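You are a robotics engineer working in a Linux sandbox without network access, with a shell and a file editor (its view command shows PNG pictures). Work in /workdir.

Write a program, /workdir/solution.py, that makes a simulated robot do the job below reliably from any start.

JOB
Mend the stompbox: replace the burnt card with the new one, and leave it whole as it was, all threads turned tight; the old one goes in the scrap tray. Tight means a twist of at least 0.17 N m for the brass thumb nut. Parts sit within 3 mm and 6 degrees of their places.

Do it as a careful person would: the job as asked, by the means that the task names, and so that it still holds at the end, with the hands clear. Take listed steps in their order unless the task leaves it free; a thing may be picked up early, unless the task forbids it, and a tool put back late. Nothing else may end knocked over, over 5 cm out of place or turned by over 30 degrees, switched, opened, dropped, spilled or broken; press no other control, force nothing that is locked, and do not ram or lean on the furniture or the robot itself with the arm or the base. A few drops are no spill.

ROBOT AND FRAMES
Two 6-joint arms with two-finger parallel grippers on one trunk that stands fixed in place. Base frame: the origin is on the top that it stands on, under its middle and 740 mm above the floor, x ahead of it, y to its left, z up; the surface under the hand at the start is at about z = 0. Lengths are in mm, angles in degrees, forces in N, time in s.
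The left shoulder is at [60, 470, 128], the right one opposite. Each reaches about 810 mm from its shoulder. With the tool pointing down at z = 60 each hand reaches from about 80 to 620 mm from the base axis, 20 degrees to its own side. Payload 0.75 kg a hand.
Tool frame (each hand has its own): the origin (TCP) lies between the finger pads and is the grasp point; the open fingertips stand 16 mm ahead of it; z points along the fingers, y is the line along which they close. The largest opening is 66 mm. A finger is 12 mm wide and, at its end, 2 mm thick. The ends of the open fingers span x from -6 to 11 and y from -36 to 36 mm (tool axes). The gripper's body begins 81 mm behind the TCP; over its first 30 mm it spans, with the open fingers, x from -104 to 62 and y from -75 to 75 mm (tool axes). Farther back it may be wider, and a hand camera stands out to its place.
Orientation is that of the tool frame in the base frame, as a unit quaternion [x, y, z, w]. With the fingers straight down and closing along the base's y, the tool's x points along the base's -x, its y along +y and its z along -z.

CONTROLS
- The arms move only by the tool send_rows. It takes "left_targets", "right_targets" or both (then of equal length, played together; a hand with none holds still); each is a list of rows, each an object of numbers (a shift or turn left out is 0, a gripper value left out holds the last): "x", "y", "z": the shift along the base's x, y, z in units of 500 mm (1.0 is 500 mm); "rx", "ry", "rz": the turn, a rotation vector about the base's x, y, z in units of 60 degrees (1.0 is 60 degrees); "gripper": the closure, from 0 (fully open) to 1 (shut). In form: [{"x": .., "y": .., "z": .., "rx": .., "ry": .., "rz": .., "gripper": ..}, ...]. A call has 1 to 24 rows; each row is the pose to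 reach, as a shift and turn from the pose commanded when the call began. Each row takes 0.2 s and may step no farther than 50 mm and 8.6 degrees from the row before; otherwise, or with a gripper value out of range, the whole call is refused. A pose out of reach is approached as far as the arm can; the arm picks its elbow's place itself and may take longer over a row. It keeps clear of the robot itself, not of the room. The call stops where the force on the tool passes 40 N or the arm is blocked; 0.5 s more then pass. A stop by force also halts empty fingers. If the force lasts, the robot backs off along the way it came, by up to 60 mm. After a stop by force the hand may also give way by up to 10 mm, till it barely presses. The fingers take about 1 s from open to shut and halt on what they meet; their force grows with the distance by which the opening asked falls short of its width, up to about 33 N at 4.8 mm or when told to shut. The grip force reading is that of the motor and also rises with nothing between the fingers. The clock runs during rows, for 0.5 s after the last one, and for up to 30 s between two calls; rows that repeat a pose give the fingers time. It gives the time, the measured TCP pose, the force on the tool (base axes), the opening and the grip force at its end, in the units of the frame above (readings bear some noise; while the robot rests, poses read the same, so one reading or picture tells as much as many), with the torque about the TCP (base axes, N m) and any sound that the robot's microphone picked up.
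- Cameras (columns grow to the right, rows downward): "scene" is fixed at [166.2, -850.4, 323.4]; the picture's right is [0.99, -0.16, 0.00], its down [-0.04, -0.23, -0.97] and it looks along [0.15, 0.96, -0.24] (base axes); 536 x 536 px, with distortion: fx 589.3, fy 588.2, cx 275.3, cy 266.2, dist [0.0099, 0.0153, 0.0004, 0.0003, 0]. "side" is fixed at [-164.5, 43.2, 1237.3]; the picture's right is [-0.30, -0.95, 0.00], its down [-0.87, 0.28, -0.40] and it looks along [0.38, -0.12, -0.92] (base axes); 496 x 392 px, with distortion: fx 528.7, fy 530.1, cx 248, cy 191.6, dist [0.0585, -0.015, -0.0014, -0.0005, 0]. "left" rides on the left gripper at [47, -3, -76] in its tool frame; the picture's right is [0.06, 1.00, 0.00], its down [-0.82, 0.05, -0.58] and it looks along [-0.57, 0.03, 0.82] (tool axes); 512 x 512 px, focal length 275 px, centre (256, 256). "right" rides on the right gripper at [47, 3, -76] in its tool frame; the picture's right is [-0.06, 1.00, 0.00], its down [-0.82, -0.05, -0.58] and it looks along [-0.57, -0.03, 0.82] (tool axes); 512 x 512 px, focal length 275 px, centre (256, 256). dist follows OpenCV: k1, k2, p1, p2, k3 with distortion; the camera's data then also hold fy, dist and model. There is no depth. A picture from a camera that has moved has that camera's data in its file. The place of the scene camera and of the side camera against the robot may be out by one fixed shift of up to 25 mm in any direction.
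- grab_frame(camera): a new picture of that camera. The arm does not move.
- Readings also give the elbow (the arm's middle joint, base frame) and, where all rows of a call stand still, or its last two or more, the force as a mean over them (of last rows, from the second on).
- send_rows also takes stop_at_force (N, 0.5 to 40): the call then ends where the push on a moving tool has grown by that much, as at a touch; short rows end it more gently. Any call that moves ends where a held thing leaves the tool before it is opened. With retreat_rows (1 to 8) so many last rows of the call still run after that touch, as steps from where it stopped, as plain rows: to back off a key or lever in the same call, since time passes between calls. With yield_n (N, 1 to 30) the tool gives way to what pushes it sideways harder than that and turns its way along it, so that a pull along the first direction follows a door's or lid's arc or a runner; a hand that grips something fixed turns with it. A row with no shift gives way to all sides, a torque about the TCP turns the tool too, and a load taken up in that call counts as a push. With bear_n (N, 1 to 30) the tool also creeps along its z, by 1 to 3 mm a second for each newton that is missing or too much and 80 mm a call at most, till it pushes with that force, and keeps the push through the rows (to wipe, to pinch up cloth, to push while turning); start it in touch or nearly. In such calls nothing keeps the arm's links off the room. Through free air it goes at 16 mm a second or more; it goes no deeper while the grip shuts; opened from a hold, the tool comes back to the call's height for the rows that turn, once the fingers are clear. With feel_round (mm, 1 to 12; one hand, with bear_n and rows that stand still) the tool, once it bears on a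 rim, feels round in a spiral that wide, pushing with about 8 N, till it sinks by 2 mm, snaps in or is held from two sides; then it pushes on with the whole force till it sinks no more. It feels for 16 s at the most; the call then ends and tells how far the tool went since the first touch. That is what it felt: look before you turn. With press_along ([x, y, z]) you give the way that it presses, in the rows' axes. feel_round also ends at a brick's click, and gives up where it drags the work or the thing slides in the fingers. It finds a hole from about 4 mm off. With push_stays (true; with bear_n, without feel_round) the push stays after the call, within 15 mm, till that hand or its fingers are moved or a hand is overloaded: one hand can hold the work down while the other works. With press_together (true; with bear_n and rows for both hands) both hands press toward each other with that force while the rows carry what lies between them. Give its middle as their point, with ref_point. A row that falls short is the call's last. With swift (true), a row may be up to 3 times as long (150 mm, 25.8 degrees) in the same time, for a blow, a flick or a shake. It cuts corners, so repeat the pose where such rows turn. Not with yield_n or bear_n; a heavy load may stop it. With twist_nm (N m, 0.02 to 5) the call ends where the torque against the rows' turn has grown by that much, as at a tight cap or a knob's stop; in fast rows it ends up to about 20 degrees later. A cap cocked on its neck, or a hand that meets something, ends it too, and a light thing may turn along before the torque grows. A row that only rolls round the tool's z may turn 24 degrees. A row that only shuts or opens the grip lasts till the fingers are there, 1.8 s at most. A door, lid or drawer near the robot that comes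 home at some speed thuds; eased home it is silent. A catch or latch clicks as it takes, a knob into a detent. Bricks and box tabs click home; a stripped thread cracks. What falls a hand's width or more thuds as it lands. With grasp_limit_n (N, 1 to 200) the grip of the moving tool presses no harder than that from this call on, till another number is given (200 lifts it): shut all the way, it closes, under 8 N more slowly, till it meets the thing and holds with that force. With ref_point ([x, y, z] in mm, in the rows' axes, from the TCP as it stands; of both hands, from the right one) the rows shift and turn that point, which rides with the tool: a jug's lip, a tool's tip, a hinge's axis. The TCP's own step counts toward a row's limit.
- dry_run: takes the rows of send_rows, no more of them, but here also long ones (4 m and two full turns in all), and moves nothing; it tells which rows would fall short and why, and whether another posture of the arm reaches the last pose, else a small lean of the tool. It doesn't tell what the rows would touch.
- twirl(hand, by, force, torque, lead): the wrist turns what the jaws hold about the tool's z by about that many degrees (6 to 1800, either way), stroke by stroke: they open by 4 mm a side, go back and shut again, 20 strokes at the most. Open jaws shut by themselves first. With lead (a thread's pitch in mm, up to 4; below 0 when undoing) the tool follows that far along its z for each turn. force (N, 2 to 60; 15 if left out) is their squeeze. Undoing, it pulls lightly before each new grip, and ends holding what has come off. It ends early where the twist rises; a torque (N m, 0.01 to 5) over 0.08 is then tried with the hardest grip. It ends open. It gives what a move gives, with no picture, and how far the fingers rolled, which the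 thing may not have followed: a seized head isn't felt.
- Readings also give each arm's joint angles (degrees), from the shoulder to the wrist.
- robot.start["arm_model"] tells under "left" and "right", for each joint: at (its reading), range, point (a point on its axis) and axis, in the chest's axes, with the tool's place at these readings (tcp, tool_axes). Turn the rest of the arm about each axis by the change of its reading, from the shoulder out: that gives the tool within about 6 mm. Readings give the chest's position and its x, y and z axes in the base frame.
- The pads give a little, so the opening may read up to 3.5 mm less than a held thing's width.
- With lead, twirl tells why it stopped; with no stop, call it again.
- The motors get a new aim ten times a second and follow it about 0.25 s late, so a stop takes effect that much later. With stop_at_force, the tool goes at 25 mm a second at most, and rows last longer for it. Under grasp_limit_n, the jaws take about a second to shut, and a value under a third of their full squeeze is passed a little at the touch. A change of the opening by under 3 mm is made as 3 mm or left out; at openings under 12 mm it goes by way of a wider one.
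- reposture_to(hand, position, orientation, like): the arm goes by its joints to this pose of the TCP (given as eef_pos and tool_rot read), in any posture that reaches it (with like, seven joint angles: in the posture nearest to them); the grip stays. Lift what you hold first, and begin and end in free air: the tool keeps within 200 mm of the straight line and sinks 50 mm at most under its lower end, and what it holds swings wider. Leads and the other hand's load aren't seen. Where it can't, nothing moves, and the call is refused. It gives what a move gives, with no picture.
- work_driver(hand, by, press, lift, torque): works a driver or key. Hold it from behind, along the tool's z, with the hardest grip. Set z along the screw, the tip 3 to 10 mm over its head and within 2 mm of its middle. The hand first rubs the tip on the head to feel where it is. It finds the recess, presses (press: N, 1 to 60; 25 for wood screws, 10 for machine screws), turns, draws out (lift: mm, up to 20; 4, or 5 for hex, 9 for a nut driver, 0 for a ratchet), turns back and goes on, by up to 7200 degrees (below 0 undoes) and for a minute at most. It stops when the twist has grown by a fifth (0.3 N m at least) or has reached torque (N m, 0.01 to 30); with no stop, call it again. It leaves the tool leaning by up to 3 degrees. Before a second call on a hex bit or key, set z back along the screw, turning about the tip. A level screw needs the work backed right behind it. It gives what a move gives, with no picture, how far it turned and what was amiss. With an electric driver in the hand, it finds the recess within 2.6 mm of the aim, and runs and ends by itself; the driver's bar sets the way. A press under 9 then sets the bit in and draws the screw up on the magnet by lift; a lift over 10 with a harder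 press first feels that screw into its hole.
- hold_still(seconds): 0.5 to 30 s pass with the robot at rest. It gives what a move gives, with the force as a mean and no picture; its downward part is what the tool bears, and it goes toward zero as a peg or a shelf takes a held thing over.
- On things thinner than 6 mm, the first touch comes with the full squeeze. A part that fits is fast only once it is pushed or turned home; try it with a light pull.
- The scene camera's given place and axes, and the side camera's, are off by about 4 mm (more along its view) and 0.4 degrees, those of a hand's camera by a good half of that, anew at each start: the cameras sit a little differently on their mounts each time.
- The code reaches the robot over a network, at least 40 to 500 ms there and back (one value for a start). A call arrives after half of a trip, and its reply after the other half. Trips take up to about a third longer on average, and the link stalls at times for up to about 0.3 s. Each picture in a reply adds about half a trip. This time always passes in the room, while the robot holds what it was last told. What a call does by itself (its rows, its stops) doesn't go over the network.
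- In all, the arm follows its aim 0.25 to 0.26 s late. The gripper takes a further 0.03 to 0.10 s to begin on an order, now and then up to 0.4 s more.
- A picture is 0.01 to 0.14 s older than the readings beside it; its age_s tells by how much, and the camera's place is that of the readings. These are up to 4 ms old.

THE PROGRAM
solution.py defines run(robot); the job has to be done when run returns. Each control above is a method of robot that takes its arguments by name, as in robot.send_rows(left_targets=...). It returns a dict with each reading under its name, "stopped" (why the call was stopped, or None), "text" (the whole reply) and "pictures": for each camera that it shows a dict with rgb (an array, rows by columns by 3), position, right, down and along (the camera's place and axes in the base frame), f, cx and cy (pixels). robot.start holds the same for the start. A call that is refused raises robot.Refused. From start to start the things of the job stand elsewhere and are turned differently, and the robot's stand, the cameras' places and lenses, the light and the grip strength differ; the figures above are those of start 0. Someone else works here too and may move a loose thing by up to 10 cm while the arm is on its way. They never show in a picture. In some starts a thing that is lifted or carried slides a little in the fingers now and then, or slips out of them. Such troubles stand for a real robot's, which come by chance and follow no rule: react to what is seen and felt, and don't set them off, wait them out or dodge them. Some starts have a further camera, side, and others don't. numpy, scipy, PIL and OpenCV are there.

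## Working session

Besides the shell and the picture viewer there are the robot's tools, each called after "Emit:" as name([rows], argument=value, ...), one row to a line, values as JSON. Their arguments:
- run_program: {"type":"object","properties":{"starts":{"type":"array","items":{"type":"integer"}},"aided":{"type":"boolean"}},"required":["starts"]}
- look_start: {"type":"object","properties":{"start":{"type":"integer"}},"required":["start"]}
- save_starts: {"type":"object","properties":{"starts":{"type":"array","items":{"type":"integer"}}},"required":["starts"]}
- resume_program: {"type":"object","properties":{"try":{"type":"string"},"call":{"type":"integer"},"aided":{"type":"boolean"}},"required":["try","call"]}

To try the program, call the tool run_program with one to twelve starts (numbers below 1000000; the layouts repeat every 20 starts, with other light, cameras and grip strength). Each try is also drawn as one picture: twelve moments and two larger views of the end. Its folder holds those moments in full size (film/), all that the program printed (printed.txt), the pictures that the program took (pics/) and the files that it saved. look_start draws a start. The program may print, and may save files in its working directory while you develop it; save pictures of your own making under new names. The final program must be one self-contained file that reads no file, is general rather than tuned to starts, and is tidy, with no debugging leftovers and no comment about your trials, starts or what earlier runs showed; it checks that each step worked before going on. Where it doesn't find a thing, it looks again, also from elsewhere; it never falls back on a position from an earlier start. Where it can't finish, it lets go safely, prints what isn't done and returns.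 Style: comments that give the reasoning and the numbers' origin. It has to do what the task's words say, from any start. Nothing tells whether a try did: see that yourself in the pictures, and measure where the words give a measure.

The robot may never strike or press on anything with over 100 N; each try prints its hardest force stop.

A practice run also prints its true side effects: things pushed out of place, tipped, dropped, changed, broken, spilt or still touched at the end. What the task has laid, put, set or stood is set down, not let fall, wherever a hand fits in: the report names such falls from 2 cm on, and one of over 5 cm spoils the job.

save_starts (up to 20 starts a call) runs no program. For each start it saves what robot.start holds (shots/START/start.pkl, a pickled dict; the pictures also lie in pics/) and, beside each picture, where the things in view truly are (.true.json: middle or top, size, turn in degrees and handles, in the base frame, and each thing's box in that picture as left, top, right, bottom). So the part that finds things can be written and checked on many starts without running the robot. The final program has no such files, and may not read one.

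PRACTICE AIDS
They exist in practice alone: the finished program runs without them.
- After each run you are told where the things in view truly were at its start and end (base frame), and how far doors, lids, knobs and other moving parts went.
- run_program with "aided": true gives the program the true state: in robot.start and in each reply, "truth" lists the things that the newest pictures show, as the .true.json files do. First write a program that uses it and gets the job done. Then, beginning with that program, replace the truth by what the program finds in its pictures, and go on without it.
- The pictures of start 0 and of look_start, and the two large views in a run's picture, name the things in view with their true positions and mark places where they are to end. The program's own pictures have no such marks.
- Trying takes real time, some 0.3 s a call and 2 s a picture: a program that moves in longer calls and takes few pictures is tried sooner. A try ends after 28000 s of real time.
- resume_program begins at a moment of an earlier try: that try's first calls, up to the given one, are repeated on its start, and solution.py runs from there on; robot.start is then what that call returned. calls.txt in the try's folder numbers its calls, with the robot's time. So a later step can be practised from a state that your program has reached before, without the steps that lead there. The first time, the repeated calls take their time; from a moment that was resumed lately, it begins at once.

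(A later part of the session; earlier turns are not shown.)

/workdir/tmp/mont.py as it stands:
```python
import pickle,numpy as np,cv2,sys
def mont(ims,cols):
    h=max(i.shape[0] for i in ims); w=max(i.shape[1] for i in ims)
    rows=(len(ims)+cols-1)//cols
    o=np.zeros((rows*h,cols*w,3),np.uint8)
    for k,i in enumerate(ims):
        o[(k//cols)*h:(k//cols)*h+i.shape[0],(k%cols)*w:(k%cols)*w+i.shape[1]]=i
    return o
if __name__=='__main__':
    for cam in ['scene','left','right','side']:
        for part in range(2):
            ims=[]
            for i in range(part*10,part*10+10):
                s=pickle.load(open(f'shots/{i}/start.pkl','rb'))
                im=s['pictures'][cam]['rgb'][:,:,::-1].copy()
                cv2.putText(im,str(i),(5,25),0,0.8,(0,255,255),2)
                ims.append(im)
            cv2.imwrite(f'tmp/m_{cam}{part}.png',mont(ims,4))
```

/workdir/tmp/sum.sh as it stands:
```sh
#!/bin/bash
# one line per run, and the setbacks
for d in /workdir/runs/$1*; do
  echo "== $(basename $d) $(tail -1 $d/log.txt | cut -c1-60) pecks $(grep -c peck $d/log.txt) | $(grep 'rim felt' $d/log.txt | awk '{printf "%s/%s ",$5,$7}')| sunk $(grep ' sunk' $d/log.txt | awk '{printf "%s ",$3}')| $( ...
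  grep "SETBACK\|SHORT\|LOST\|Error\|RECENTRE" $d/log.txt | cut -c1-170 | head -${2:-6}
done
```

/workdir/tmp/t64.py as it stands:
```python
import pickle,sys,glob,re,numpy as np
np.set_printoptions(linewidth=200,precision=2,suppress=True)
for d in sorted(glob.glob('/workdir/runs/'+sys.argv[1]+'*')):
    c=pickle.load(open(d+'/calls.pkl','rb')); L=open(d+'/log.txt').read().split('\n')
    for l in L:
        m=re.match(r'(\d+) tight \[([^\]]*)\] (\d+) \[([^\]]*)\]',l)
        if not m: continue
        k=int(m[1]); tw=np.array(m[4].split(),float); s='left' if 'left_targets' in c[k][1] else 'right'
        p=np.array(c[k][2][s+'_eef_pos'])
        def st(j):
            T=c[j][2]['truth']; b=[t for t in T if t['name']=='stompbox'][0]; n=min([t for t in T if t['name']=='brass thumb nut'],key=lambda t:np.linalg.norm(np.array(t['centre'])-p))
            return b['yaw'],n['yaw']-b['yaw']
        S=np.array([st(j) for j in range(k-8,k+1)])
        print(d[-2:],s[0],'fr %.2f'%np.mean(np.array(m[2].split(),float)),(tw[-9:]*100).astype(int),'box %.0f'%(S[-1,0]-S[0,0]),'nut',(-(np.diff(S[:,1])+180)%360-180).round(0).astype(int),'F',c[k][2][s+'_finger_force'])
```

Emit:
run_program(starts=[72,73,74,75,76,77,78,79,80,81,82,83], aided=true)

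```text
start 72: the program ran to its end; ended at 1583 s after 812 calls; force stops 0; side effects: none; picture: runs/043_start72/film.png
truly, at the start (base frame, mm): stompbox middle [391.0, -18.0, 29.0], turned -97.0 degrees; stompbox cover middle [423.0, -22.0, 28.0], turned -97.0 degrees; new card middle [362.0, 165.0, 22.0], turned -96.0 degrees; brass thumb nut middle [430.0, 34.0, 55.0], turned -97.0 degrees; brass thumb nut middle [417.0, -77.0, 55.0], turned -97.0 degrees; scrap tray top [361.0, -231.0, 4.0], turned -107.0 degrees; spares board middle [350.0, 166.0, 8.0], turned -96.0 degrees; scrap tray middle [361.0, -231.0, 13.0], turned -107.0 degrees; stompbox leaflet middle [614.0, -67.0, 133.0], turned -93.0 degrees; red synth plug middle [320.0, 405.0, 7.0], turned -90.0 degrees; red synth plug middle [320.0, 430.0, 7.0], turned -90.0 degrees; red synth lead middle [436.0, 418.0, 2.0]; yellow synth plug middle [320.0, 452.0, 7.0], turned -90.0 degrees; yellow synth plug middle [320.0, 476.0, 7.0], turned -90.0 degrees; yellow synth lead middle [436.0, 464.0, 2.0]
truly, at the end (base frame, mm): stompbox middle [387.0, -9.0, 29.0], turned -96.0 degrees; stompbox cover middle [421.0, -12.0, 28.0], turned -96.0 degrees; new card middle [420.0, -13.0, 22.0], turned -97.0 degrees; brass thumb nut middle [426.0, 43.0, 55.0], turned 30.0 degrees; brass thumb nut middle [414.0, -69.0, 55.0], turned 105.0 degrees; burnt card middle [360.0, -228.0, 17.0], turned -106.0 degrees; scrap tray top [362.0, -231.0, 4.0], turned -107.0 degrees; red synth plug middle [320.0, 405.0, 7.0], turned -90.0 degrees; red synth plug middle [320.0, 430.0, 7.0], turned -90.0 degrees; yellow synth plug middle [320.0, 452.0, 7.0], turned -90.0 degrees; yellow synth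 plug middle [320.0, 476.0, 7.0], turned -90.0 degrees; scrap tray middle [362.0, -231.0, 13.0], turned -107.0 degrees; purple synth plug middle [320.0, 498.0, 7.0], turned -90.0 degrees; blue synth plug middle [320.0, -506.0, 7.0], turned -90.0 degrees; purple synth plug middle [320.0, 522.0, 7.0], turned -90.0 degrees; spares board middle [349.0, 166.0, 8.0], turned -97.0 degrees
Setback: the hand can't be lined up with the stompbox.
Setback: the thumb nut slipped out of the fingers.
Setback: the thumb nut doesn't stand where it was set down.
The stompbox is mended.

start 73: the program ran to its end; ended at 944 s after 575 calls; force stops 0; side effects: none; picture: runs/043_start73/film.png
truly, at the start (base frame, mm): stompbox middle [359.0, 25.0, 29.0], turned -61.0 degrees; stompbox cover middle [388.0, 41.0, 28.0], turned -61.0 degrees; new card middle [306.0, 229.0, 22.0], turned -81.0 degrees; brass thumb nut middle [361.0, 90.0, 55.0], turned -61.0 degrees; brass thumb nut middle [415.0, -9.0, 55.0], turned -61.0 degrees; scrap tray top [313.0, -226.0, 4.0], turned -81.0 degrees; scrap tray middle [313.0, -226.0, 13.0], turned -81.0 degrees; spares board middle [294.0, 227.0, 8.0], turned -81.0 degrees; stompbox leaflet middle [590.0, -29.0, 133.0], turned -96.0 degrees; red synth plug middle [270.0, 455.0, 7.0], turned -90.0 degrees; red synth lead middle [386.0, 468.0, 2.0]; blue synth lead middle [386.0, -468.0, 2.0]; red synth plug middle [270.0, 480.0, 7.0], turned -90.0 degrees
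truly, at the end (base frame, mm): stompbox middle [350.0, 19.0, 29.0], turned -61.0 degrees; stompbox cover middle [379.0, 34.0, 28.0], turned -62.0 degrees; new card middle [379.0, 35.0, 22.0], turned -62.0 degrees; brass thumb nut middle [352.0, 84.0, 55.0], turned 132.0 degrees; brass thumb nut middle [406.0, -14.0, 55.0], turned 154.0 degrees; burnt card middle [309.0, -231.0, 17.0], turned -82.0 degrees; scrap tray top [313.0, -226.0, 4.0], turned -81.0 degrees; blue synth plug middle [270.0, -456.0, 7.0], turned -90.0 degrees; red synth plug middle [270.0, 455.0, 7.0], turned -90.0 degrees; spares board middle [294.0, 227.0, 8.0], turned -81.0 degrees; scrap tray middle [313.0, -226.0, 13.0], turned -81.0 degrees; blue synth plug middle [270.0, -481.0, 7.0], turned -90.0 degrees; red synth plug middle [270.0, 480.0, 7.0], turned -90.0 degrees; yellow synth plug middle [270.0, 502.0, 7.0], turned -90.0 degrees; green synth plug middle [270.0, -502.0, 7.0], turned -90.0 degrees; yellow synth plug middle [270.0, 526.0, 7.0], turned -90.0 degrees
The stompbox is mended.

start 74: the program ran to its end; ended at 1207 s after 656 calls; force stops 0; side effects: none; picture: runs/043_start74/film.png
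truly, at the start (base frame, mm): stompbox middle [229.0, 8.0, 29.0], turned -158.0 degrees; stompbox cover middle [241.0, -23.0, 28.0], turned -158.0 degrees; new card middle [303.0, 211.0, 22.0], turned -83.0 degrees; brass thumb nut middle [293.0, -2.0, 55.0], turned -158.0 degrees; brass thumb nut middle [189.0, -44.0, 55.0], turned -158.0 degrees; scrap tray top [306.0, -233.0, 4.0], turned -102.0 degrees; scrap tray middle [306.0, -233.0, 13.0], turned -102.0 degrees; spares board middle [291.0, 209.0, 8.0], turned -83.0 degrees; stompbox leaflet middle [575.0, -10.0, 133.0], turned -95.0 degrees; blue synth plug middle [270.0, -456.0, 7.0], turned -90.0 degrees; blue synth lead middle [386.0, -468.0, 2.0]; blue synth plug middle [270.0, -481.0, 7.0], turned -90.0 degrees; green synth plug middle [270.0, -502.0, 7.0], turned -90.0 degrees; green synth lead middle [386.0, -514.0, 2.0]; red synth plug middle [270.0, 455.0, 7.0], turned -90.0 degrees; green synth plug middle [270.0, -527.0, 7.0], turned -90.0 degrees
truly, at the end (base frame, mm): stompbox middle [234.0, 18.0, 29.0], turned -158.0 degrees; stompbox cover middle [247.0, -11.0, 28.0], turned -157.0 degrees; new card middle [246.0, -12.0, 22.0], turned -157.0 degrees; brass thumb nut middle [298.0, 9.0, 55.0], turned -37.0 degrees; brass thumb nut middle [195.0, -33.0, 55.0], turned 17.0 degrees; burnt card middle [307.0, -232.0, 17.0], turned -102.0 degrees; scrap tray top [306.0, -232.0, 4.0], turned -102.0 degrees; blue synth plug middle [270.0, -456.0, 7.0], turned -90.0 degrees; scrap tray middle [306.0, -232.0, 13.0], turned -102.0 degrees; spares board middle [291.0, 209.0, 8.0], turned -83.0 degrees; red synth plug middle [270.0, 455.0, 7.0], turned -90.0 degrees; blue synth plug middle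 [270.0, -481.0, 7.0], turned -90.0 degrees; red synth plug middle [270.0, 480.0, 7.0], turned -90.0 degrees; green synth plug middle [270.0, -502.0, 7.0], turned -90.0 degrees; yellow synth plug middle [270.0, 502.0, 7.0], turned -90.0 degrees; green synth plug middle [270.0, -527.0, 7.0], turned -90.0 degrees
Setback: the thumb nut slipped out of the fingers.
Setback: the thumb nut slipped out of the fingers.
Setback: the thumb nut doesn't stand where it was set down.
Setback: the thumb nut was lost from sight.
The stompbox is mended.

start 75: the program ran to its end; ended at 1224 s after 642 calls; force stops 0; side effects: none; picture: runs/043_start75/film.png
truly, at the start (base frame, mm): stompbox middle [312.0, 25.0, 29.0], turned -122.0 degrees; stompbox cover middle [340.0, 8.0, 28.0], turned -122.0 degrees; new card middle [296.0, 227.0, 22.0], turned -98.0 degrees; brass thumb nut middle [370.0, 56.0, 55.0], turned -122.0 degrees; brass thumb nut middle [311.0, -40.0, 55.0], turned -122.0 degrees; scrap tray top [295.0, -219.0, 4.0], turned -97.0 degrees; scrap tray middle [295.0, -219.0, 13.0], turned -97.0 degrees; spares board middle [284.0, 229.0, 8.0], turned -98.0 degrees; stompbox leaflet middle [563.0, 24.0, 133.0], turned -92.0 degrees; blue synth plug middle [270.0, -456.0, 7.0], turned -90.0 degrees; red synth plug middle [270.0, 455.0, 7.0], turned -90.0 degrees; blue synth lead middle [386.0, -468.0, 2.0]; blue synth plug middle [270.0, -481.0, 7.0], turned -90.0 degrees; red synth lead middle [386.0, 468.0, 2.0]; red synth plug middle [270.0, 480.0, 7.0], turned -90.0 degrees; green synth plug middle [270.0, -502.0, 7.0], turned -90.0 degrees
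truly, at the end (base frame, mm): stompbox middle [311.0, 30.0, 29.0], turned -122.0 degrees; stompbox cover middle [339.0, 11.0, 28.0], turned -122.0 degrees; new card middle [339.0, 12.0, 22.0], turned -121.0 degrees; brass thumb nut middle [368.0, 60.0, 55.0], turned 102.0 degrees; brass thumb nut middle [309.0, -35.0, 55.0], turned 67.0 degrees; burnt card middle [297.0, -220.0, 17.0], turned -95.0 degrees; scrap tray top [295.0, -219.0, 4.0], turned -97.0 degrees; spares board middle [284.0, 229.0, 8.0], turned -98.0 degrees; blue synth plug middle [270.0, -456.0, 7.0], turned -90.0 degrees; scrap tray middle [295.0, -219.0, 13.0], turned -97.0 degrees; red synth plug middle [270.0, 455.0, 7.0], turned -90.0 degrees; blue synth plug middle [270.0, -481.0, 7.0], turned -90.0 degrees; red synth plug middle [270.0, 480.0, 7.0], turned -90.0 degrees; green synth plug middle [270.0, -502.0, 7.0], turned -90.0 degrees; yellow synth plug middle [270.0, 502.0, 7.0], turned -90.0 degrees; green synth plug middle [270.0, -527.0, 7.0], turned -90.0 degrees
Setback: the thumb nut slipped out of the fingers.
Setback: the thumb nut isn't where it was seen.
Setback: the thumb nut doesn't stand where it was set down.
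The stompbox is mended.

start 76: the program ran to its end; ended at 1073 s after 565 calls; force stops 0; side effects: none; picture: runs/043_start76/film.png
truly, at the start (base frame, mm): stompbox middle [186.0, 14.0, 29.0], turned -52.0 degrees; stompbox cover middle [211.0, 35.0, 28.0], turned -52.0 degrees; new card middle [294.0, 211.0, 22.0], turned -88.0 degrees; brass thumb nut middle [177.0, 79.0, 55.0], turned -52.0 degrees; brass thumb nut middle [246.0, -9.0, 55.0], turned -52.0 degrees; scrap tray top [307.0, -187.0, 4.0], turned -70.0 degrees; scrap tray middle [307.0, -187.0, 13.0], turned -70.0 degrees; spares board middle [282.0, 210.0, 8.0], turned -88.0 degrees; stompbox leaflet middle [573.0, 17.0, 133.0], turned -78.0 degrees; red synth plug middle [270.0, 455.0, 7.0], turned -90.0 degrees; blue synth plug middle [270.0, -456.0, 7.0], turned -90.0 degrees; blue synth lead middle [386.0, -468.0, 2.0]; red synth lead middle [386.0, 468.0, 2.0]; red synth plug middle [270.0, 480.0, 7.0], turned -90.0 degrees; yellow synth plug middle [270.0, 502.0, 7.0], turned -90.0 degrees
truly, at the end (base frame, mm): stompbox middle [187.0, 15.0, 29.0], turned -51.0 degrees; stompbox cover middle [213.0, 35.0, 28.0], turned -51.0 degrees; new card middle [212.0, 36.0, 22.0], turned -51.0 degrees; brass thumb nut middle [177.0, 79.0, 55.0], turned 149.0 degrees; brass thumb nut middle [248.0, -8.0, 55.0], turned 137.0 degrees; burnt card middle [307.0, -186.0, 17.0], turned -72.0 degrees; scrap tray top [307.0, -187.0, 4.0], turned -70.0 degrees; red synth plug middle [270.0, 455.0, 7.0], turned -90.0 degrees; spares board middle [282.0, 210.0, 8.0], turned -88.0 degrees; blue synth plug middle [270.0, -456.0, 7.0], turned -90.0 degrees; red synth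 plug middle [270.0, 480.0, 7.0], turned -90.0 degrees; blue synth plug middle [270.0, -481.0, 7.0], turned -90.0 degrees; scrap tray middle [307.0, -187.0, 13.0], turned -70.0 degrees; yellow synth plug middle [270.0, 502.0, 7.0], turned -90.0 degrees; green synth plug middle [270.0, -502.0, 7.0], turned -90.0 degrees; yellow synth plug middle [270.0, 526.0, 7.0], turned -90.0 degrees
Setback: the cover was lost from sight.
The stompbox is mended.

start 77: the program ran to its end; ended at 1164 s after 613 calls; force stops 0; side effects: none; picture: runs/043_start77/film.png
truly, at the start (base frame, mm): stompbox middle [184.0, 3.0, 29.0], turned -38.0 degrees; stompbox cover middle [204.0, 29.0, 28.0], turned -38.0 degrees; new card middle [297.0, 223.0, 22.0], turned -97.0 degrees; brass thumb nut middle [160.0, 64.0, 55.0], turned -38.0 degrees; brass thumb nut middle [248.0, -6.0, 55.0], turned -38.0 degrees; scrap tray top [294.0, -209.0, 4.0], turned -93.0 degrees; scrap tray middle [294.0, -209.0, 13.0], turned -93.0 degrees; spares board middle [286.0, 224.0, 8.0], turned -97.0 degrees; stompbox leaflet middle [561.0, -31.0, 133.0], turned -105.0 degrees; red synth plug middle [270.0, 455.0, 7.0], turned -90.0 degrees; red synth lead middle [386.0, 468.0, 2.0]; red synth plug middle [270.0, 480.0, 7.0], turned -90.0 degrees; yellow synth plug middle [270.0, 502.0, 7.0], turned -90.0 degrees; yellow synth lead middle [386.0, 514.0, 2.0]; blue synth plug middle [270.0, -456.0, 7.0], turned -90.0 degrees; yellow synth plug middle [270.0, 526.0, 7.0], turned -90.0 degrees
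truly, at the end (base frame, mm): stompbox middle [181.0, -2.0, 29.0], turned -39.0 degrees; stompbox cover middle [202.0, 23.0, 28.0], turned -40.0 degrees; new card middle [202.0, 23.0, 22.0], turned -39.0 degrees; brass thumb nut middle [159.0, 59.0, 55.0], turned 164.0 degrees; brass thumb nut middle [246.0, -12.0, 55.0], turned 149.0 degrees; burnt card middle [295.0, -209.0, 17.0], turned -91.0 degrees; scrap tray top [294.0, -209.0, 4.0], turned -93.0 degrees; spares board middle [285.0, 224.0, 8.0], turned -97.0 degrees; red synth plug middle [270.0, 455.0, 7.0], turned -90.0 degrees; scrap tray middle [294.0, -209.0, 13.0], turned -93.0 degrees; blue synth plug middle [270.0, -456.0, 7.0], turned -90.0 degrees; red synth plug middle [270.0, 480.0, 7.0], turned -90.0 degrees; blue synth plug middle [270.0, -481.0, 7.0], turned -90.0 degrees; yellow synth plug middle [270.0, 502.0, 7.0], turned -90.0 degrees; green synth plug middle [270.0, -502.0, 7.0], turned -90.0 degrees; yellow synth plug middle [270.0, 526.0, 7.0], turned -90.0 degrees
Setback: the thumb nut slipped out of the fingers.
The stompbox is mended.

start 78: the program ran to its end; ended at 1117 s after 629 calls; force stops 0; side effects: none; picture: runs/043_start78/film.png
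truly, at the start (base frame, mm): stompbox middle [223.0, -3.0, 29.0], turned -142.0 degrees; stompbox cover middle [243.0, -29.0, 28.0], turned -142.0 degrees; new card middle [306.0, 227.0, 22.0], turned -80.0 degrees; brass thumb nut middle [287.0, 5.0, 55.0], turned -142.0 degrees; brass thumb nut middle [199.0, -63.0, 55.0], turned -142.0 degrees; scrap tray top [313.0, -223.0, 4.0], turned -66.0 degrees; spares board middle [294.0, 225.0, 8.0], turned -80.0 degrees; scrap tray middle [313.0, -223.0, 13.0], turned -66.0 degrees; stompbox leaflet middle [566.0, 28.0, 133.0], turned -89.0 degrees; red synth plug middle [270.0, 455.0, 7.0], turned -90.0 degrees; red synth lead middle [386.0, 468.0, 2.0]; red synth plug middle [270.0, 480.0, 7.0], turned -90.0 degrees; blue synth lead middle [386.0, -468.0, 2.0]; yellow synth plug middle [270.0, 502.0, 7.0], turned -90.0 degrees; yellow synth lead middle [386.0, 514.0, 2.0]; yellow synth plug middle [270.0, 526.0, 7.0], turned -90.0 degrees
truly, at the end (base frame, mm): stompbox middle [230.0, 7.0, 29.0], turned -145.0 degrees; stompbox cover middle [249.0, -20.0, 28.0], turned -145.0 degrees; new card middle [249.0, -20.0, 22.0], turned -145.0 degrees; brass thumb nut middle [295.0, 12.0, 55.0], turned 54.0 degrees; brass thumb nut middle [203.0, -52.0, 55.0], turned 64.0 degrees; burnt card middle [313.0, -223.0, 17.0], turned -67.0 degrees; scrap tray top [313.0, -223.0, 4.0], turned -66.0 degrees; spares board middle [294.0, 225.0, 8.0], turned -80.0 degrees; red synth plug middle [270.0, 455.0, 7.0], turned -90.0 degrees; blue synth plug middle [270.0, -456.0, 7.0], turned -90.0 degrees; scrap tray middle [313.0, -223.0, 13.0], turned -66.0 degrees; red synth plug middle [270.0, 480.0, 7.0], turned -90.0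 degrees; blue synth plug middle [270.0, -481.0, 7.0], turned -90.0 degrees; yellow synth plug middle [270.0, 502.0, 7.0], turned -90.0 degrees; green synth plug middle [270.0, -502.0, 7.0], turned -90.0 degrees; yellow synth plug middle [270.0, 526.0, 7.0], turned -90.0 degrees
The stompbox is mended.

start 79: the program ran to its end; ended at 1172 s after 587 calls; force stops 0; side effects: none; picture: runs/043_start79/film.png
truly, at the start (base frame, mm): stompbox middle [270.0, -26.0, 29.0], turned -105.0 degrees; stompbox cover middle [302.0, -35.0, 28.0], turned -105.0 degrees; new card middle [312.0, 208.0, 22.0], turned -118.0 degrees; brass thumb nut middle [316.0, 19.0, 55.0], turned -105.0 degrees; brass thumb nut middle [287.0, -89.0, 55.0], turned -105.0 degrees; scrap tray top [285.0, -206.0, 4.0], turned -92.0 degrees; scrap tray middle [285.0, -206.0, 13.0], turned -92.0 degrees; spares board middle [302.0, 214.0, 8.0], turned -118.0 degrees; stompbox leaflet middle [565.0, -8.0, 133.0], turned -89.0 degrees; blue synth plug middle [270.0, -456.0, 7.0], turned -90.0 degrees; blue synth lead middle [386.0, -468.0, 2.0]; blue synth plug middle [270.0, -481.0, 7.0], turned -90.0 degrees; green synth plug middle [270.0, -502.0, 7.0], turned -90.0 degrees; green synth lead middle [386.0, -514.0, 2.0]; green synth plug middle [270.0, -527.0, 7.0], turned -90.0 degrees; red synth plug middle [270.0, 455.0, 7.0], turned -90.0 degrees
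truly, at the end (base frame, mm): stompbox middle [268.0, -24.0, 29.0], turned -105.0 degrees; stompbox cover middle [300.0, -31.0, 28.0], turned -105.0 degrees; new card middle [300.0, -32.0, 22.0], turned -104.0 degrees; brass thumb nut middle [314.0, 22.0, 55.0], turned 104.0 degrees; brass thumb nut middle [286.0, -86.0, 55.0], turned 109.0 degrees; burnt card middle [284.0, -202.0, 17.0], turned -92.0 degrees; scrap tray top [286.0, -206.0, 4.0], turned -92.0 degrees; red synth plug middle [270.0, 455.0, 7.0], turned -90.0 degrees; blue synth plug middle [270.0, -456.0, 7.0], turned -90.0 degrees; scrap tray middle [286.0, -206.0, 13.0], turned -92.0 degrees; spares board middle [301.0, 214.0, 8.0], turned -118.0 degrees; red synth plug middle [270.0, 480.0, 7.0], turned -90.0 degrees; blue synth plug middle [270.0, -481.0, 7.0], turned -90.0 degrees; yellow synth plug middle [270.0, 502.0, 7.0], turned -90.0 degrees; green synth plug middle [270.0, -502.0, 7.0], turned -90.0 degrees; green synth plug middle [270.0, -527.0, 7.0], turned -90.0 degrees
The stompbox is mended.

start 80: the program ran to its end; ended at 1305 s after 829 calls; force stops 0; side effects: none; picture: runs/043_start80/film.png
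truly, at the start (base frame, mm): stompbox middle [238.0, -70.0, 29.0], turned -42.0 degrees; stompbox cover middle [260.0, -45.0, 28.0], turned -42.0 degrees; new card middle [344.0, 157.0, 22.0], turned -94.0 degrees; brass thumb nut middle [219.0, -8.0, 55.0], turned -42.0 degrees; brass thumb nut middle [302.0, -83.0, 55.0], turned -42.0 degrees; scrap tray top [361.0, -273.0, 4.0], turned -73.0 degrees; spares board middle [332.0, 158.0, 8.0], turned -94.0 degrees; scrap tray middle [361.0, -273.0, 13.0], turned -73.0 degrees; stompbox leaflet middle [633.0, -27.0, 133.0], turned -85.0 degrees; red synth plug middle [320.0, 405.0, 7.0], turned -90.0 degrees; blue synth plug middle [320.0, -506.0, 7.0], turned -90.0 degrees; red synth plug middle [320.0, 430.0, 7.0], turned -90.0 degrees; red synth lead middle [436.0, 418.0, 2.0]; blue synth plug middle [320.0, -531.0, 7.0], turned -90.0 degrees; yellow synth plug middle [320.0, 452.0, 7.0], turned -90.0 degrees; blue synth lead middle [436.0, -518.0, 2.0]
truly, at the end (base frame, mm): stompbox middle [234.0, -69.0, 29.0], turned -40.0 degrees; stompbox cover middle [256.0, -44.0, 28.0], turned -40.0 degrees; new card middle [255.0, -44.0, 22.0], turned -40.0 degrees; brass thumb nut middle [212.0, -8.0, 55.0], turned 160.0 degrees; brass thumb nut middle [298.0, -79.0, 55.0], turned 152.0 degrees; burnt card middle [362.0, -276.0, 17.0], turned -73.0 degrees; scrap tray top [361.0, -273.0, 4.0], turned -73.0 degrees; red synth plug middle [320.0, 405.0, 7.0], turned -90.0 degrees; red synth plug middle [320.0, 430.0, 7.0], turned -90.0 degrees; scrap tray middle [361.0, -273.0, 13.0], turned -73.0 degrees; yellow synth plug middle [320.0, 452.0, 7.0], turned -90.0 degrees; yellow synth plug middle [320.0,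 476.0, 7.0], turned -90.0 degrees; purple synth plug middle [320.0, 498.0, 7.0], turned -90.0 degrees; blue synth plug middle [320.0, -506.0, 7.0], turned -90.0 degrees; spares board middle [332.0, 158.0, 8.0], turned -94.0 degrees; purple synth plug middle [320.0, 522.0, 7.0], turned -90.0 degrees
Setback: the thumb nut won't go into its place.
Setback: the thumb nut was lost from sight.
The stompbox is mended.

start 81: the program ran to its end; ended at 1031 s after 612 calls; force stops 0; side effects: none; picture: runs/043_start81/film.png
truly, at the start (base frame, mm): stompbox middle [396.0, 21.0, 29.0], turned -98.0 degrees; stompbox cover middle [428.0, 16.0, 28.0], turned -98.0 degrees; new card middle [353.0, 229.0, 22.0], turned -91.0 degrees; brass thumb nut middle [436.0, 72.0, 55.0], turned -98.0 degrees; brass thumb nut middle [421.0, -39.0, 55.0], turned -98.0 degrees; scrap tray top [348.0, -203.0, 4.0], turned -80.0 degrees; spares board middle [341.0, 229.0, 8.0], turned -91.0 degrees; scrap tray middle [348.0, -203.0, 13.0], turned -80.0 degrees; stompbox leaflet middle [616.0, 0.0, 133.0], turned -80.0 degrees; blue synth plug middle [320.0, -456.0, 7.0], turned -90.0 degrees; red synth plug middle [320.0, 455.0, 7.0], turned -90.0 degrees; blue synth plug middle [320.0, -481.0, 7.0], turned -90.0 degrees; red synth plug middle [320.0, 480.0, 7.0], turned -90.0 degrees; red synth lead middle [436.0, 468.0, 2.0]; blue synth lead middle [436.0, -468.0, 2.0]; green synth plug middle [320.0, -502.0, 7.0], turned -90.0 degrees
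truly, at the end (base frame, mm): stompbox middle [399.0, 26.0, 29.0], turned -97.0 degrees; stompbox cover middle [432.0, 21.0, 28.0], turned -97.0 degrees; new card middle [432.0, 22.0, 22.0], turned -97.0 degrees; brass thumb nut middle [438.0, 78.0, 55.0], turned 99.0 degrees; brass thumb nut middle [426.0, -34.0, 55.0], turned 104.0 degrees; burnt card middle [358.0, -199.0, 17.0], turned -79.0 degrees; scrap tray top [348.0, -203.0, 4.0], turned -80.0 degrees; spares board middle [341.0, 229.0, 8.0], turned -91.0 degrees; red synth plug middle [320.0, 455.0, 7.0], turned -90.0 degrees; blue synth plug middle [320.0, -456.0, 7.0], turned -90.0 degrees; red synth plug middle [320.0, 480.0, 7.0], turned -90.0 degrees; blue synth plug middle [320.0, -481.0, 7.0], turned -90.0 degrees; scrap tray middle [348.0, -203.0, 13.0], turned -80.0 degrees; yellow synth plug middle [320.0, 502.0, 7.0], turned -90.0 degrees; green synth plug middle [320.0, -502.0, 7.0], turned -90.0 degrees; yellow synth plug middle [320.0, 526.0, 7.0], turned -90.0 degrees
Setback: the right hand met something on its way.
The stompbox is mended.

start 82: the program ran to its end; ended at 939 s after 556 calls; force stops 0; side effects: none; picture: runs/043_start82/film.png
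truly, at the start (base frame, mm): stompbox middle [190.0, -7.0, 29.0], turned -94.0 degrees; stompbox cover middle [223.0, -9.0, 28.0], turned -94.0 degrees; new card middle [308.0, 237.0, 22.0], turned -54.0 degrees; brass thumb nut middle [227.0, 47.0, 55.0], turned -94.0 degrees; brass thumb nut middle [219.0, -65.0, 55.0], turned -94.0 degrees; scrap tray top [313.0, -199.0, 4.0], turned -74.0 degrees; scrap tray middle [313.0, -199.0, 13.0], turned -74.0 degrees; spares board middle [298.0, 230.0, 8.0], turned -54.0 degrees; stompbox leaflet middle [591.0, -22.0, 133.0], turned -87.0 degrees; red synth plug middle [270.0, 455.0, 7.0], turned -90.0 degrees; blue synth lead middle [386.0, -468.0, 2.0]; red synth lead middle [386.0, 468.0, 2.0]; red synth plug middle [270.0, 480.0, 7.0], turned -90.0 degrees; yellow synth plug middle [270.0, 502.0, 7.0], turned -90.0 degrees; green synth lead middle [386.0, -514.0, 2.0]; green synth plug middle [270.0, -527.0, 7.0], turned -90.0 degrees
truly, at the end (base frame, mm): stompbox middle [192.0, -3.0, 29.0], turned -94.0 degrees; stompbox cover middle [224.0, -6.0, 28.0], turned -94.0 degrees; new card middle [225.0, -5.0, 22.0], turned -94.0 degrees; brass thumb nut middle [228.0, 51.0, 55.0], turned 131.0 degrees; brass thumb nut middle [221.0, -61.0, 55.0], turned 116.0 degrees; burnt card middle [312.0, -200.0, 17.0], turned -72.0 degrees; scrap tray top [313.0, -198.0, 4.0], turned -74.0 degrees; blue synth plug middle [270.0, -456.0, 7.0], turned -90.0 degrees; spares board middle [298.0, 230.0, 8.0], turned -54.0 degrees; red synth plug middle [270.0, 455.0, 7.0], turned -90.0 degrees; blue synth plug middle [270.0, -481.0, 7.0], turned -90.0 degrees; red synth plug middle [270.0, 480.0, 7.0], turned -90.0 degrees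; scrap tray middle [313.0, -198.0, 13.0], turned -74.0 degrees; green synth plug middle [270.0, -502.0, 7.0], turned -90.0 degrees; yellow synth plug middle [270.0, 502.0, 7.0], turned -90.0 degrees; green synth plug middle [270.0, -527.0, 7.0], turned -90.0 degrees
The stompbox is mended.

start 83: the program ran to its end; ended at 1070 s after 590 calls; force stops 0; side effects: none; picture: runs/043_start83/film.png
truly, at the start (base frame, mm): stompbox middle [282.0, 59.0, 29.0], turned -70.0 degrees; stompbox cover middle [313.0, 71.0, 28.0], turned -70.0 degrees; new card middle [246.0, 276.0, 22.0], turned -76.0 degrees; brass thumb nut middle [294.0, 123.0, 55.0], turned -70.0 degrees; brass thumb nut middle [332.0, 18.0, 55.0], turned -70.0 degrees; scrap tray top [261.0, -188.0, 4.0], turned -68.0 degrees; spares board middle [235.0, 273.0, 8.0], turned -76.0 degrees; scrap tray middle [261.0, -188.0, 13.0], turned -68.0 degrees; stompbox leaflet middle [533.0, 42.0, 133.0], turned -93.0 degrees; red synth lead middle [336.0, 518.0, 2.0]; red synth plug middle [220.0, 506.0, 7.0], turned -90.0 degrees; red synth plug middle [220.0, 530.0, 7.0], turned -90.0 degrees; yellow synth lead middle [336.0, 564.0, 2.0]; yellow synth plug middle [220.0, 552.0, 7.0], turned -90.0 degrees; blue synth lead middle [336.0, -418.0, 2.0]; blue synth plug middle [220.0, -406.0, 7.0], turned -90.0 degrees
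truly, at the end (base frame, mm): stompbox middle [273.0, 49.0, 29.0], turned -74.0 degrees; stompbox cover middle [306.0, 57.0, 28.0], turned -73.0 degrees; new card middle [305.0, 58.0, 22.0], turned -73.0 degrees; brass thumb nut middle [289.0, 112.0, 55.0], turned 131.0 degrees; brass thumb nut middle [321.0, 4.0, 55.0], turned 142.0 degrees; burnt card middle [246.0, -190.0, 17.0], turned -69.0 degrees; scrap tray top [261.0, -188.0, 4.0], turned -68.0 degrees; spares board middle [235.0, 273.0, 8.0], turned -76.0 degrees; blue synth plug middle [220.0, -406.0, 7.0], turned -90.0 degrees; blue synth plug middle [220.0, -431.0, 7.0], turned -90.0 degrees; green synth plug middle [220.0, -452.0, 7.0], turned -90.0 degrees; green synth plug middle [220.0, -477.0, 7.0], turned -90.0 degrees; scrap tray middle [261.0, -188.0, 13.0], turned -68.0 degrees; blue synth lead middle [336.0, -418.0, 2.0]; white synth plug middle [220.0, -498.0, 7.0], turned -90.0 degrees; red synth plug middle [220.0, 506.0, 7.0], turned -90.0 degrees
The stompbox is mended.
```

```bash
cd /workdir && tmp/sum.sh 043 12 | grep -v "SHORT stopped" | sed 's/The stompbox is mended/OK/; s/===== end//; s/thumb nut/nut/' | cut -c1-150; python tmp/t64.py 043 | awk '{print}' | cut -c1-80 | awk -F'[][]' '{n=split($2,a," "); split($3,b," "); printf "%s,%s,%s/%s ", a[n-2],a[n-1],a[n],b[2]}'
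```

```text
== 043_start72 812  cpu 44 t=1583 pecks 3 | 0.4/7 -0.1/12 10.3/10 10.1/10 10.0/10 | sunk 6.6 12.1 4.4 3.7 4.1 | OK.
408 RECENTRE [2.1 4.2]
415   #56 LOST TRACK stompbox 0.09 34
435 SETBACK the hand can't be lined up with the stompbox
512 SETBACK the nut slipped out of the fingers
558 SETBACK the nut doesn't stand where it was set down
== 043_start73 575  cpu 21 t=944 pecks 7 | 6.4/7 0.1/12 9.2/10 11.2/10 | sunk 6.0 11.9 4.0 4.2 | OK.
== 043_start74 656  cpu 67 t=1206 pecks 4 | 7.2/7 0.1/12 10.7/10 11.3/10 | sunk 6.4 11.9 4.0 3.8 | OK.
112 SETBACK the nut slipped out of the fingers
135 SETBACK the nut slipped out of the fingers
181 SETBACK the nut doesn't stand where it was set down
455 RECENTRE [4.3 2.4]
523   #74 LOST TRACK nut 0.00 0
523 SETBACK the nut was lost from sight
== 043_start75 642  cpu 48 t=1224 pecks 5 | 7.0/7 0.2/12 11.2/10 11.2/10 | sunk 6.5 11.8 4.3 4.1 | OK.
51 SETBACK the nut slipped out of the fingers
63 SETBACK the nut isn't where it was seen
119 SETBACK the nut doesn't stand where it was set down
165 RECENTRE [ 3.1 -2. ]
== 043_start76 565  cpu 34 t=1073 pecks 2 | 0.0/7 -0.3/12 13.0/10 10.2/10 | sunk 7.0 12.3 3.8 4.1 | OK.
273   #40 LOST TRACK cover 0.00 0
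273 SETBACK the cover was lost from sight
== 043_start77 613  cpu 32 t=1164 pecks 7 | 6.6/7 0.1/12 12.2/10 13.6/10 | sunk 6.5 11.9 4.1 4.3 | OK.
473 SETBACK the nut slipped out of the fingers
== 043_start78 629  cpu 24 t=1117 pecks 7 | 6.5/7 12.6/12 10.8/10 12.2/10 | sunk 5.8 13.1 3.8 4.0 | OK.
394 RECENTRE [5.  3.8]
475 RECENTRE [0.9 3.7]
== 043_start79 587  cpu 21 t=1171 pecks 5 | 6.7/7 0.2/12 9.4/10 9.7/10 | sunk 6.6 11.8 4.2 4.2 | OK.
== 043_start80 829  cpu 32 t=1305 pecks 34 | 0.5/7 13.6/12 10.5/10 11.1/10 10.6/10 | sunk 6.5 13.0 4.3 4.3 | OK.
464 RECENTRE [-4.2  0.7]
642 SETBACK the nut won't go into its place
673   #75 LOST TRACK nut 0.00 0
673 SETBACK the nut was lost from sight
== 043_start81 612  cpu 23 t=1031 pecks 7 | 7.0/7 13.1/12 10.6/10 10.5/10 | sunk 6.4 12.9 3.9 4.1 | OK.
203 SETBACK the right hand met something on its way
== 043_start82 556  cpu 22 t=939 pecks 4 | 6.1/7 -0.1/12 11.3/10 11.2/10 | sunk 4.8 12.1 4.3 4.4 | OK.
== 043_start83 590  cpu 21 t=1070 pecks 8 | 6.9/7 -0.0/12 9.6/10 10.4/10 | sunk 6.5 12.0 4.1 4.2 | OK.
21,28,35/0 27,27,34/0 20,32,32/0 19,28,36/0 23,28,30/0 24,32,35/0 23,27,32/0 25,30,34/0 26,24,31/0 28,28,36/0 30,26,41/0 17,35,37/-1 25,35,39/0 23,28,28/0 25,28,35/0 25,28,30/0 28,30,34/0 24,30,30/-1 22,27,33/0 24,28,35/-1 23,31,36/0 21,26,34/0 22,28,35/0 28,30,36/0 
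```

```bash
cd /workdir && awk '$1>=380 && $1<=445' runs/043_start72/log.txt | sed 's/brass thu/nut/g' | cut -c1-190; cat tmp/w.py | head -40
```

```text
381    wind 3.6
385    stroke  [424.9  39.3  73.2] f [-8.3, 9.1, -0.3] tq -0.12 w 23.5 32.9 q6 -149.7 lag -0.40  stompbox 388,-13,29/-96/0 nut 426,39,61/-158/0 nut 263,-80,9/141/0
387    wind 1.4
390    stroke  [424.6  39.6  72.5] f [-0.7, -0.1, 1.7] tq -0.09 w 23.3 32.7 q6 -149.7 lag -0.46  stompbox 387,-13,29/-95/0 nut 426,39,60/-97/0 nut 263,-80,9/141/0
392    wind -1.7
395    stroke  [423.7  40.9  72. ] f [-12.3, 12.9, -2.6] tq -0.16 w 23.3 33.0 q6 -149.7 lag -0.38  stompbox 386,-12,29/-94/0 nut 423,41,60/-35/0 nut 263,-80,9/141/0
396    wind 0.4
398    stroke  [425.6  41.1  72.4] f [5.1, -4.0, 1.4] tq -0.10 w 23.3 33.1 q6 -150.2 lag -0.16  stompbox 386,-12,29/-95/0 nut 424,42,58/27/0 nut 263,-80,9/141/0
399    wind 1.9
402    stroke  [427.5  41.1  72.1] f [5.1, -4.9, 0.7] tq -0.16 w 23.3 32.7 q6 -149.7 lag -0.50  stompbox 387,-11,29/-95/0 nut 424,42,57/91/0 nut 263,-80,9/141/0
403    wind 0.0
405    stroke  [426.8  41.7  70.6] f [6.6, -6.1, 0.4] tq -0.07 w 22.8 33.0 q6 -150.1 lag -0.43  stompbox 386,-10,29/-95/0 nut 424,43,56/155/0 nut 263,-80,9/141/0
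406    wind -0.8
408    stroke  [427.   42.9  72.6] f [-8.4, 10.7, -0.3] tq -0.11 w 22.3 33.4 q6 -150.0 lag -0.46  stompbox 386,-9,29/-95/0 nut 423,44,56/-140/0 nut 263,-80,9/141/0
408 RECENTRE [2.1 4.2]
415   #56 LOST TRACK stompbox 0.09 34
415   #56 l saw stompbox 0.64 251 at [385.71 -16.73   2.1 ] -93.4 moved [ 3.78 -1.45 -0.09  1.59] lean [4.38 0.35] spare 24
415    align [-3.55 -3.31 -0.   -0.18 -0.2   1.53]
420   #57 l saw stompbox 0.65 271 at [385.44 -17.16   2.13] -93.5 moved [ 0.58 -0.22  0.09 -0.11] lean [4.42 0.41] spare 24
420    align [-3.22 -3.22 -1.18 -0.2   0.09 -0.44]
425   #58 l saw stompbox 0.65 262 at [385.36 -17.02   2.15] -93.5 moved [-0.07 -0.08  0.06 -0.01] lean [4.44 0.44] spare 24
425    align [-2.55 -3.23 -0.7  -0.42 -0.23 -0.37]
430   #59 l saw stompbox 0.65 269 at [385.44 -17.08   2.18] -93.6 moved [ 0.07  0.13  0.01 -0.08] lean [4.42 0.47] spare 24
430    align [-2.91 -3.09  0.23 -0.3   0.   -0.45]
435   #60 l saw stompbox 0.65 267 at [385.61 -17.07   2.11] -93.6 moved [-0.02  0.2  -0.07 -0.04] lean [4.41 0.48] spare 24
435    align [-2.78 -3.07  0.08 -0.2  -0.03 -0.31]
435 SETBACK the hand can't be lined up with the stompbox
436 grip left 0.0 cost 38
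439   #61 l saw stompbox 0.95 416 at [385.54  -7.73   1.86] -94.6 moved [-9.34 -0.68 -0.26 -1.04] lean [4.42 0.46] spare 7
444   #62 l saw stompbox 0.95 421 at [385.66  -8.98   2.19] -94.2 moved [0.51 0.33 0.08 0.42] lean [4.17 0.27] spare 17
444    align [1.61 3.61 0.7  0.32 0.13 0.71]
import sys,pickle,json,time
sys.path[:0]=['/workdir/tmp']
from mont import mont
for f in ('a_vis','b_parts','b_stray'): exec(open(f'/workdir/src/{f}.py').read())
np.set_printoptions(suppress=True,linewidth=200,precision=2)
_init=View.__init__
def _i(self,p): _init(self,p); self.rgb=p['rgb']
View.__init__=_i
src=open('/workdir/tmp/u.py').read(); exec(src[src.index('def draw'):])
def view(e):
    v=View(e['pic']); v.front=[(fingers(e['w']),inv(e.get('mount',mount(e['hand']))))]; return v
```

```bash
cd /workdir && awk '$1>=522 && $1<=720' runs/043_start80/log.txt | grep -v lower | sed 's/brass thu/nut/g' | cut -c1-170; awk '$1>=190 && $1<=215' runs/043_start81/log.txt | cut -c1-170
```

```text
540 tight [ 0.04  0.07 -0.01  0.05  0.05  0.08  0.02  0.07  0.09] 38 [0.09 0.11 0.11 0.08 0.22 0.14 0.17 0.29 0.3  0.34]
540 tight  [209.8  -2.   72.3] f [-3.7, -11.4, 0.0] tq -0.39 w 23.4 32.3 q6 -9.5 lag 0.88  stompbox 233,-68,29/-39/0 nut 211,-7,55/161/0 nut 369,-134,9/-168/0
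541 ===== tighten the first nut t=870
541 grip right 0.0 cost -1
544   #63 r saw stompbox 0.96 393 at [235.92 -63.87   0.47] -38.9 moved [ 0.4  -0.87 -0.97  0.45] lean [2.16 0.74] spare 102
546   #64 r saw stompbox 0.98 366 at [234.99 -64.09   0.65] -38.6 moved [-0.7  -0.14  0.09  0.28] lean [2.14 0.98] spare 116
546    align [-0.15 -0.04 -0.06 -0.01  0.    0.09]
546    stud 1.0 20 [-0.01 -0.95]
548   #65 r saw thumb nut 0.95 57 at [ 370.65 -131.82    1.47] -38.6 moved [ 2.43 -4.51 -0.3   0.  ] lean [2.01 0.98] spare 104
550   #66 r saw thumb nut 0.96 90 at [ 370.   -130.7     1.17] -38.6 moved [-1.22  0.48 -0.29 -0.  ] lean [2.01 0.98] spare 129
550    align [-1.98 -0.   -0.88 -0.14  0.21 -0.21]
552   #67 r saw thumb nut 0.91 85 at [ 369.47 -130.54    1.3 ] -38.6 moved [-0.51 -0.21  0.12  0.  ] lean [2.01 0.98] spare 136
552    align [-0.86  0.98 -0.15  0.06 -0.11 -0.27]
554 hold thumb nut 23.4
556   #68 held thumb nut 1.00 37 moved [-0.4   0.2  -0.   -0.    0.01 -0.  ] at [-0.93  0.16 20.2 ] sd [0.19 0.18 0.07 0.7  0.69 0.01]
556 carry [(0, 47), (np.int64(1), 47), (np.int64(1), 59), (np.int64(2), 59), (np.int64(2), 71), (np.int64(3), 71), (np.int64(3), 83), (np.int64(5), 83), (np.int64(5), 95)
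568   #69 held thumb nut 1.00 37 moved [-0.01  0.04 -0.    0.01  0.02 -0.  ] at [-0.94  0.2  20.2 ] sd [0.18 0.18 0.07 0.7  0.69 0.01]
568   #69 r saw stompbox 0.98 363 at [235.32 -64.36   0.6 ] -38.5 moved [ 0.18 -0.02  0.09  0.09] lean [2.01 0.98] spare 117
568    align [-0.39  0.47  0.19 -0.09 -0.08 -0.1 ]
576    rim felt at 11.1 of 10 [-4.8   0.1  11.13  0.66  0.14 -0.11]
582    peck [0. 0.] [-1.69  1.06  9.6   0.37  0.04  0.26]
588    peck [0. 0.] [-0.07  0.61  9.99  0.22 -0.01  0.16]
591    peck [ 0.  -0.4] [-0.01  0.09 10.1   0.37  0.04 -0.1 ]
595    peck [ 0.2 -0.6] [-0.04  0.25 10.1   0.43  0.15  0.15]
598    peck [ 0.4 -0.6] [ 0.28 -1.08 10.    0.38  0.05  0.16]
601    peck [0.8 0. ] [ 1.03 -0.1  10.1   0.38  0.05  0.  ]
605    peck [-0.8 -0.4] [-0.01 -0.25 10.    0.42  0.15 -0.1 ]
608    peck [-1.  -0.2] [-0.26  0.06 10.4   0.42  0.15 -0.1 ]
611    peck [-1.  -0.4] [-0.85 -0.56  9.9   0.47 -0.01  0.  ]
614    peck [0.8 0.8] [-0.36  1.33 10.    0.58  0.2  -0.  ]
619    peck [0.8 0.8] [0.23 0.71 9.8  0.43 0.15 0.15]
624    peck [-1.2  0.2] [-0.83  0.66  9.9   0.53  0.1   0.26]
629    peck [1.2 0.6] [ 1.16  0.08 10.    0.54  0.1   0.26]
633    peck [-0.6 -1.2] [-0.27 -0.48  9.8   0.47 -0.01 -0.1 ]
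638    peck [-0.6 -1.4] [-0.45 -1.49 10.2   0.42  0.15  0.15]
642    peck [1.  1.2] [ 1.15  1.08 10.2   0.53  0.1  -0.1 ]
642 SETBACK the thumb nut won't go into its place
643 park tilt 0.09628740883252955 50 left 2.8648771020118267e-08
643 free place thumb nut [ 370. -130.] -39 worth 785 in box [146.23  32.47]
643 carry [(0, 99), (np.int64(6), 99), (np.int64(6), 87), (np.int64(8), 87), (np.int64(8), 75), (np.int64(9), 75), (np.int64(9), 63), (np.int64(10), 63), (np.int64(10), 3
652   #70 held thumb nut 1.00 37 moved [-0.28 -0.05 -0.   -0.01  0.02 -0.  ] at [-1.91  0.08 21.33] sd [0.23 0.19 0.07 0.7  0.7  0.01]
663   #71 r saw thumb nut 0.90 86 at [ 370.91 -129.69    0.92] -38.6 moved [ 1.92 -1.2   0.93  0.  ] lean [2.   0.96] spare 132
663 grip right 0.0 cost -1
666   #72 r saw stompbox 0.96 384 at [236.1  -64.43   0.32] -38.8 moved [ 0.62  0.38 -0.26 -0.32] lean [2.   0.96] spare 104
669   #73 r saw stompbox 0.98 373 at [235.23 -64.22   0.68] -38.6 moved [-0.57 -0.04  0.21  0.26] lean [2.1  1.08] spare 116
669    align [-0.78 -0.21 -0.9  -0.15  0.11  0.18]
669    stud 1.0 20 [-0.18 -0.98]
671   #74 r saw thumb nut 0.91 51 at [ 371.81 -130.69    0.67] -38.6 moved [ 1.33 -0.22 -0.25 -0.  ] lean [2.01 1.07] spare 106
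673   #75 LOST TRACK thumb nut 0.00 0
673   #75 NOT FOUND thumb nut 30 None
673 SETBACK the thumb nut was lost from sight
677 tray score 1.00
677   #76 r saw scrap tray 0.00 0 at [ 360.44 -270.15   -0.  ] -76.0 moved [-4. -2.  0. -4.] lean [2.01 1.07] spare 74
677   #76 NOT FOUND burnt card 30 None
677   #76 coarse thumb nut 0.47 [ 426.55 -145.46   32.62] tilt 13
684   #79 close thumb nut 0.46 [ 433.1  -145.49   23.04] tilt 11 ([np.float64(1.0), np.float64(1.0), np.float64(0.9210526315789473)], [np.False_, np.False_, np.False_])
684   stray at [ 433.48 -145.58   14.75] tilt 0 room 39 reach 495
684   truth  [ 402.01 -144.66  123.32] f [2.6, 2.6, -0.1] tq -0.01 w 66.0 0.0 q6 45.2 lag 0.18  nut 211,-7,55/161/0 nut 436,-149,9/-170/0
685   #80 r saw thumb nut 0.86 51 at [ 436.01 -146.03    2.28] 0.0 moved [  2.53  -0.45 -12.48   0.  ] lean [2.01 1.07] spare 100
685 grip right 0.0 cost -1
687   #81 r saw stompbox 0.96 392 at [235.85 -64.66   0.51] -38.9 moved [ 0.6   0.   -0.07 -0.29] lean [2.01 1.07] spare 103
689   #82 r saw stompbox 0.99 357 at [235.08 -63.96   0.75] -38.6 moved [-0.76  0.19  0.11  0.28] lean [2.12 1.1 ] spare 116
689    align [-0.08  0.41  1.77  0.19 -0.02  0.01]
689    stud 1.0 20 [-0.35 -0.74]
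691   #83 r saw thumb nut 0.91 50 at [ 438.28 -147.2    -0.4 ] -38.6 moved [ 2.5   0.5  -2.68  0.  ] lean [1.99 1.14] spare 74
694   #84 r saw thumb nut 0.90 85 at [ 437.43 -146.04    0.38] -38.6 moved [-1.38  0.37  0.78 -0.  ] lean [1.99 1.14] spare 94
694    align [-1.43  0.32  0.4  -0.15  0.03 -0.18]
696   #85 r saw thumb nut 0.87 84 at [ 437.09 -145.87    0.44] -38.6 moved [-0.37 -0.08  0.06 -0.  ] lean [1.99 1.14] spare 101
696    align [-1.34  1.27  0.7  -0.04  0.07 -0.16]
698   #86 r saw thumb nut 0.92 86 at [ 437.08 -145.98    0.46] -38.6 moved [ 0.06 -0.09  0.02 -0.  ] lean [1.99 1.14] spare 100
698    align [-1.05  1.38 -0.09  0.12 -0.1  -0.13]
700   #87 r saw thumb nut 0.90 94 at [ 437.03 -145.82    0.47] -38.6 moved [-0.14  0.1   0.01 -0.  ] lean [1.99 1.14] spare 101
700    align [-1.26  1.26  1.03 -0.03  0.08 -0.1 ]
702   #88 r saw thumb nut 0.90 84 at [ 437.07 -146.03    0.47] -38.6 moved [ 0.18 -0.13 -0.   -0.  ] lean [1.99 1.14] spare 100
702    align [-1.56  0.78 -0.84 -0.    0.04 -0.09]
704   #89 r saw thumb nut 0.91 85 at [ 437.16 -146.      0.43] -38.6 moved [ 0.05  0.09 -0.03 -0.  ] lean [1.99 1.14] spare 100
704    align [-1.58  0.73 -0.92 -0.03  0.09 -0.  ]
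707 hold thumb nut 23.4
709   #90 held thumb nut 0.97 36 moved [-0.25 -0.22 -0.    0.01  0.01 -0.  ] at [ 0.48  0.08 19.67] sd [0.18 0.18 0.07 0.7  0.69 0.01]
709 carry [(0, 131), (np.int64(2), 131), (np.int64(2), 119), (np.int64(3), 119), (np.int64(3), 107), (np.int64(4), 107), (np.int64(4), 95), (np.int64(5), 95), (np.int64(5
190    lower [ 0.4 -1.5  4.3] behind 5.1
191    lower [ 0.8 -2.   6.7] behind 5.1
195   #20 l saw cover 0.98 579 at [210.45  49.34  -2.19] -96.2 moved [-0.92 -0.75 -0.19 -0.38] lean [1.98 0.16] spare 178
195 ===== take off the cover t=360
195 grip right 18 cost 19
199 tray score 1.00
199   #21 r saw scrap tray 0.00 0 at [ 348.1  -199.88    0.  ] -76.0 moved [  0. -18.  -0.   8.] lean [3.33 1.67] spare 135
201   #22 NOT FOUND stompbox 45 None
203 SETBACK the right hand met something on its way
203 grip right 18 cost 19
205 tray score 1.00
205   #23 r saw scrap tray 0.00 0 at [ 350.04 -199.4     0.  ] -76.0 moved [-0.  2.  0.  0.] lean [3.33 1.67] spare 150
207   #24 NOT FOUND stompbox 45 None
209   #25 r saw stompbox 0.90 303 at [393.81  27.92   1.65] -97.2 moved [-2.3  -5.14  1.62  1.48] lean [3.33 1.67] spare 8
211   #26 r saw stompbox 0.87 307 at [392.34  26.36  -0.59] -96.6 moved [ 1.5  -0.71 -2.26  0.65] lean [3.42 1.77] spare 16
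214   #27 r saw stompbox 0.78 279 at [392.34  27.68  -0.59] -96.0 moved [-0.83 -0.18  0.01  0.6 ] lean [3.51 1.59] spare 30
214    align [ 0.61 -0.75 -3.18 -0.23  0.21  0.3 ]
```

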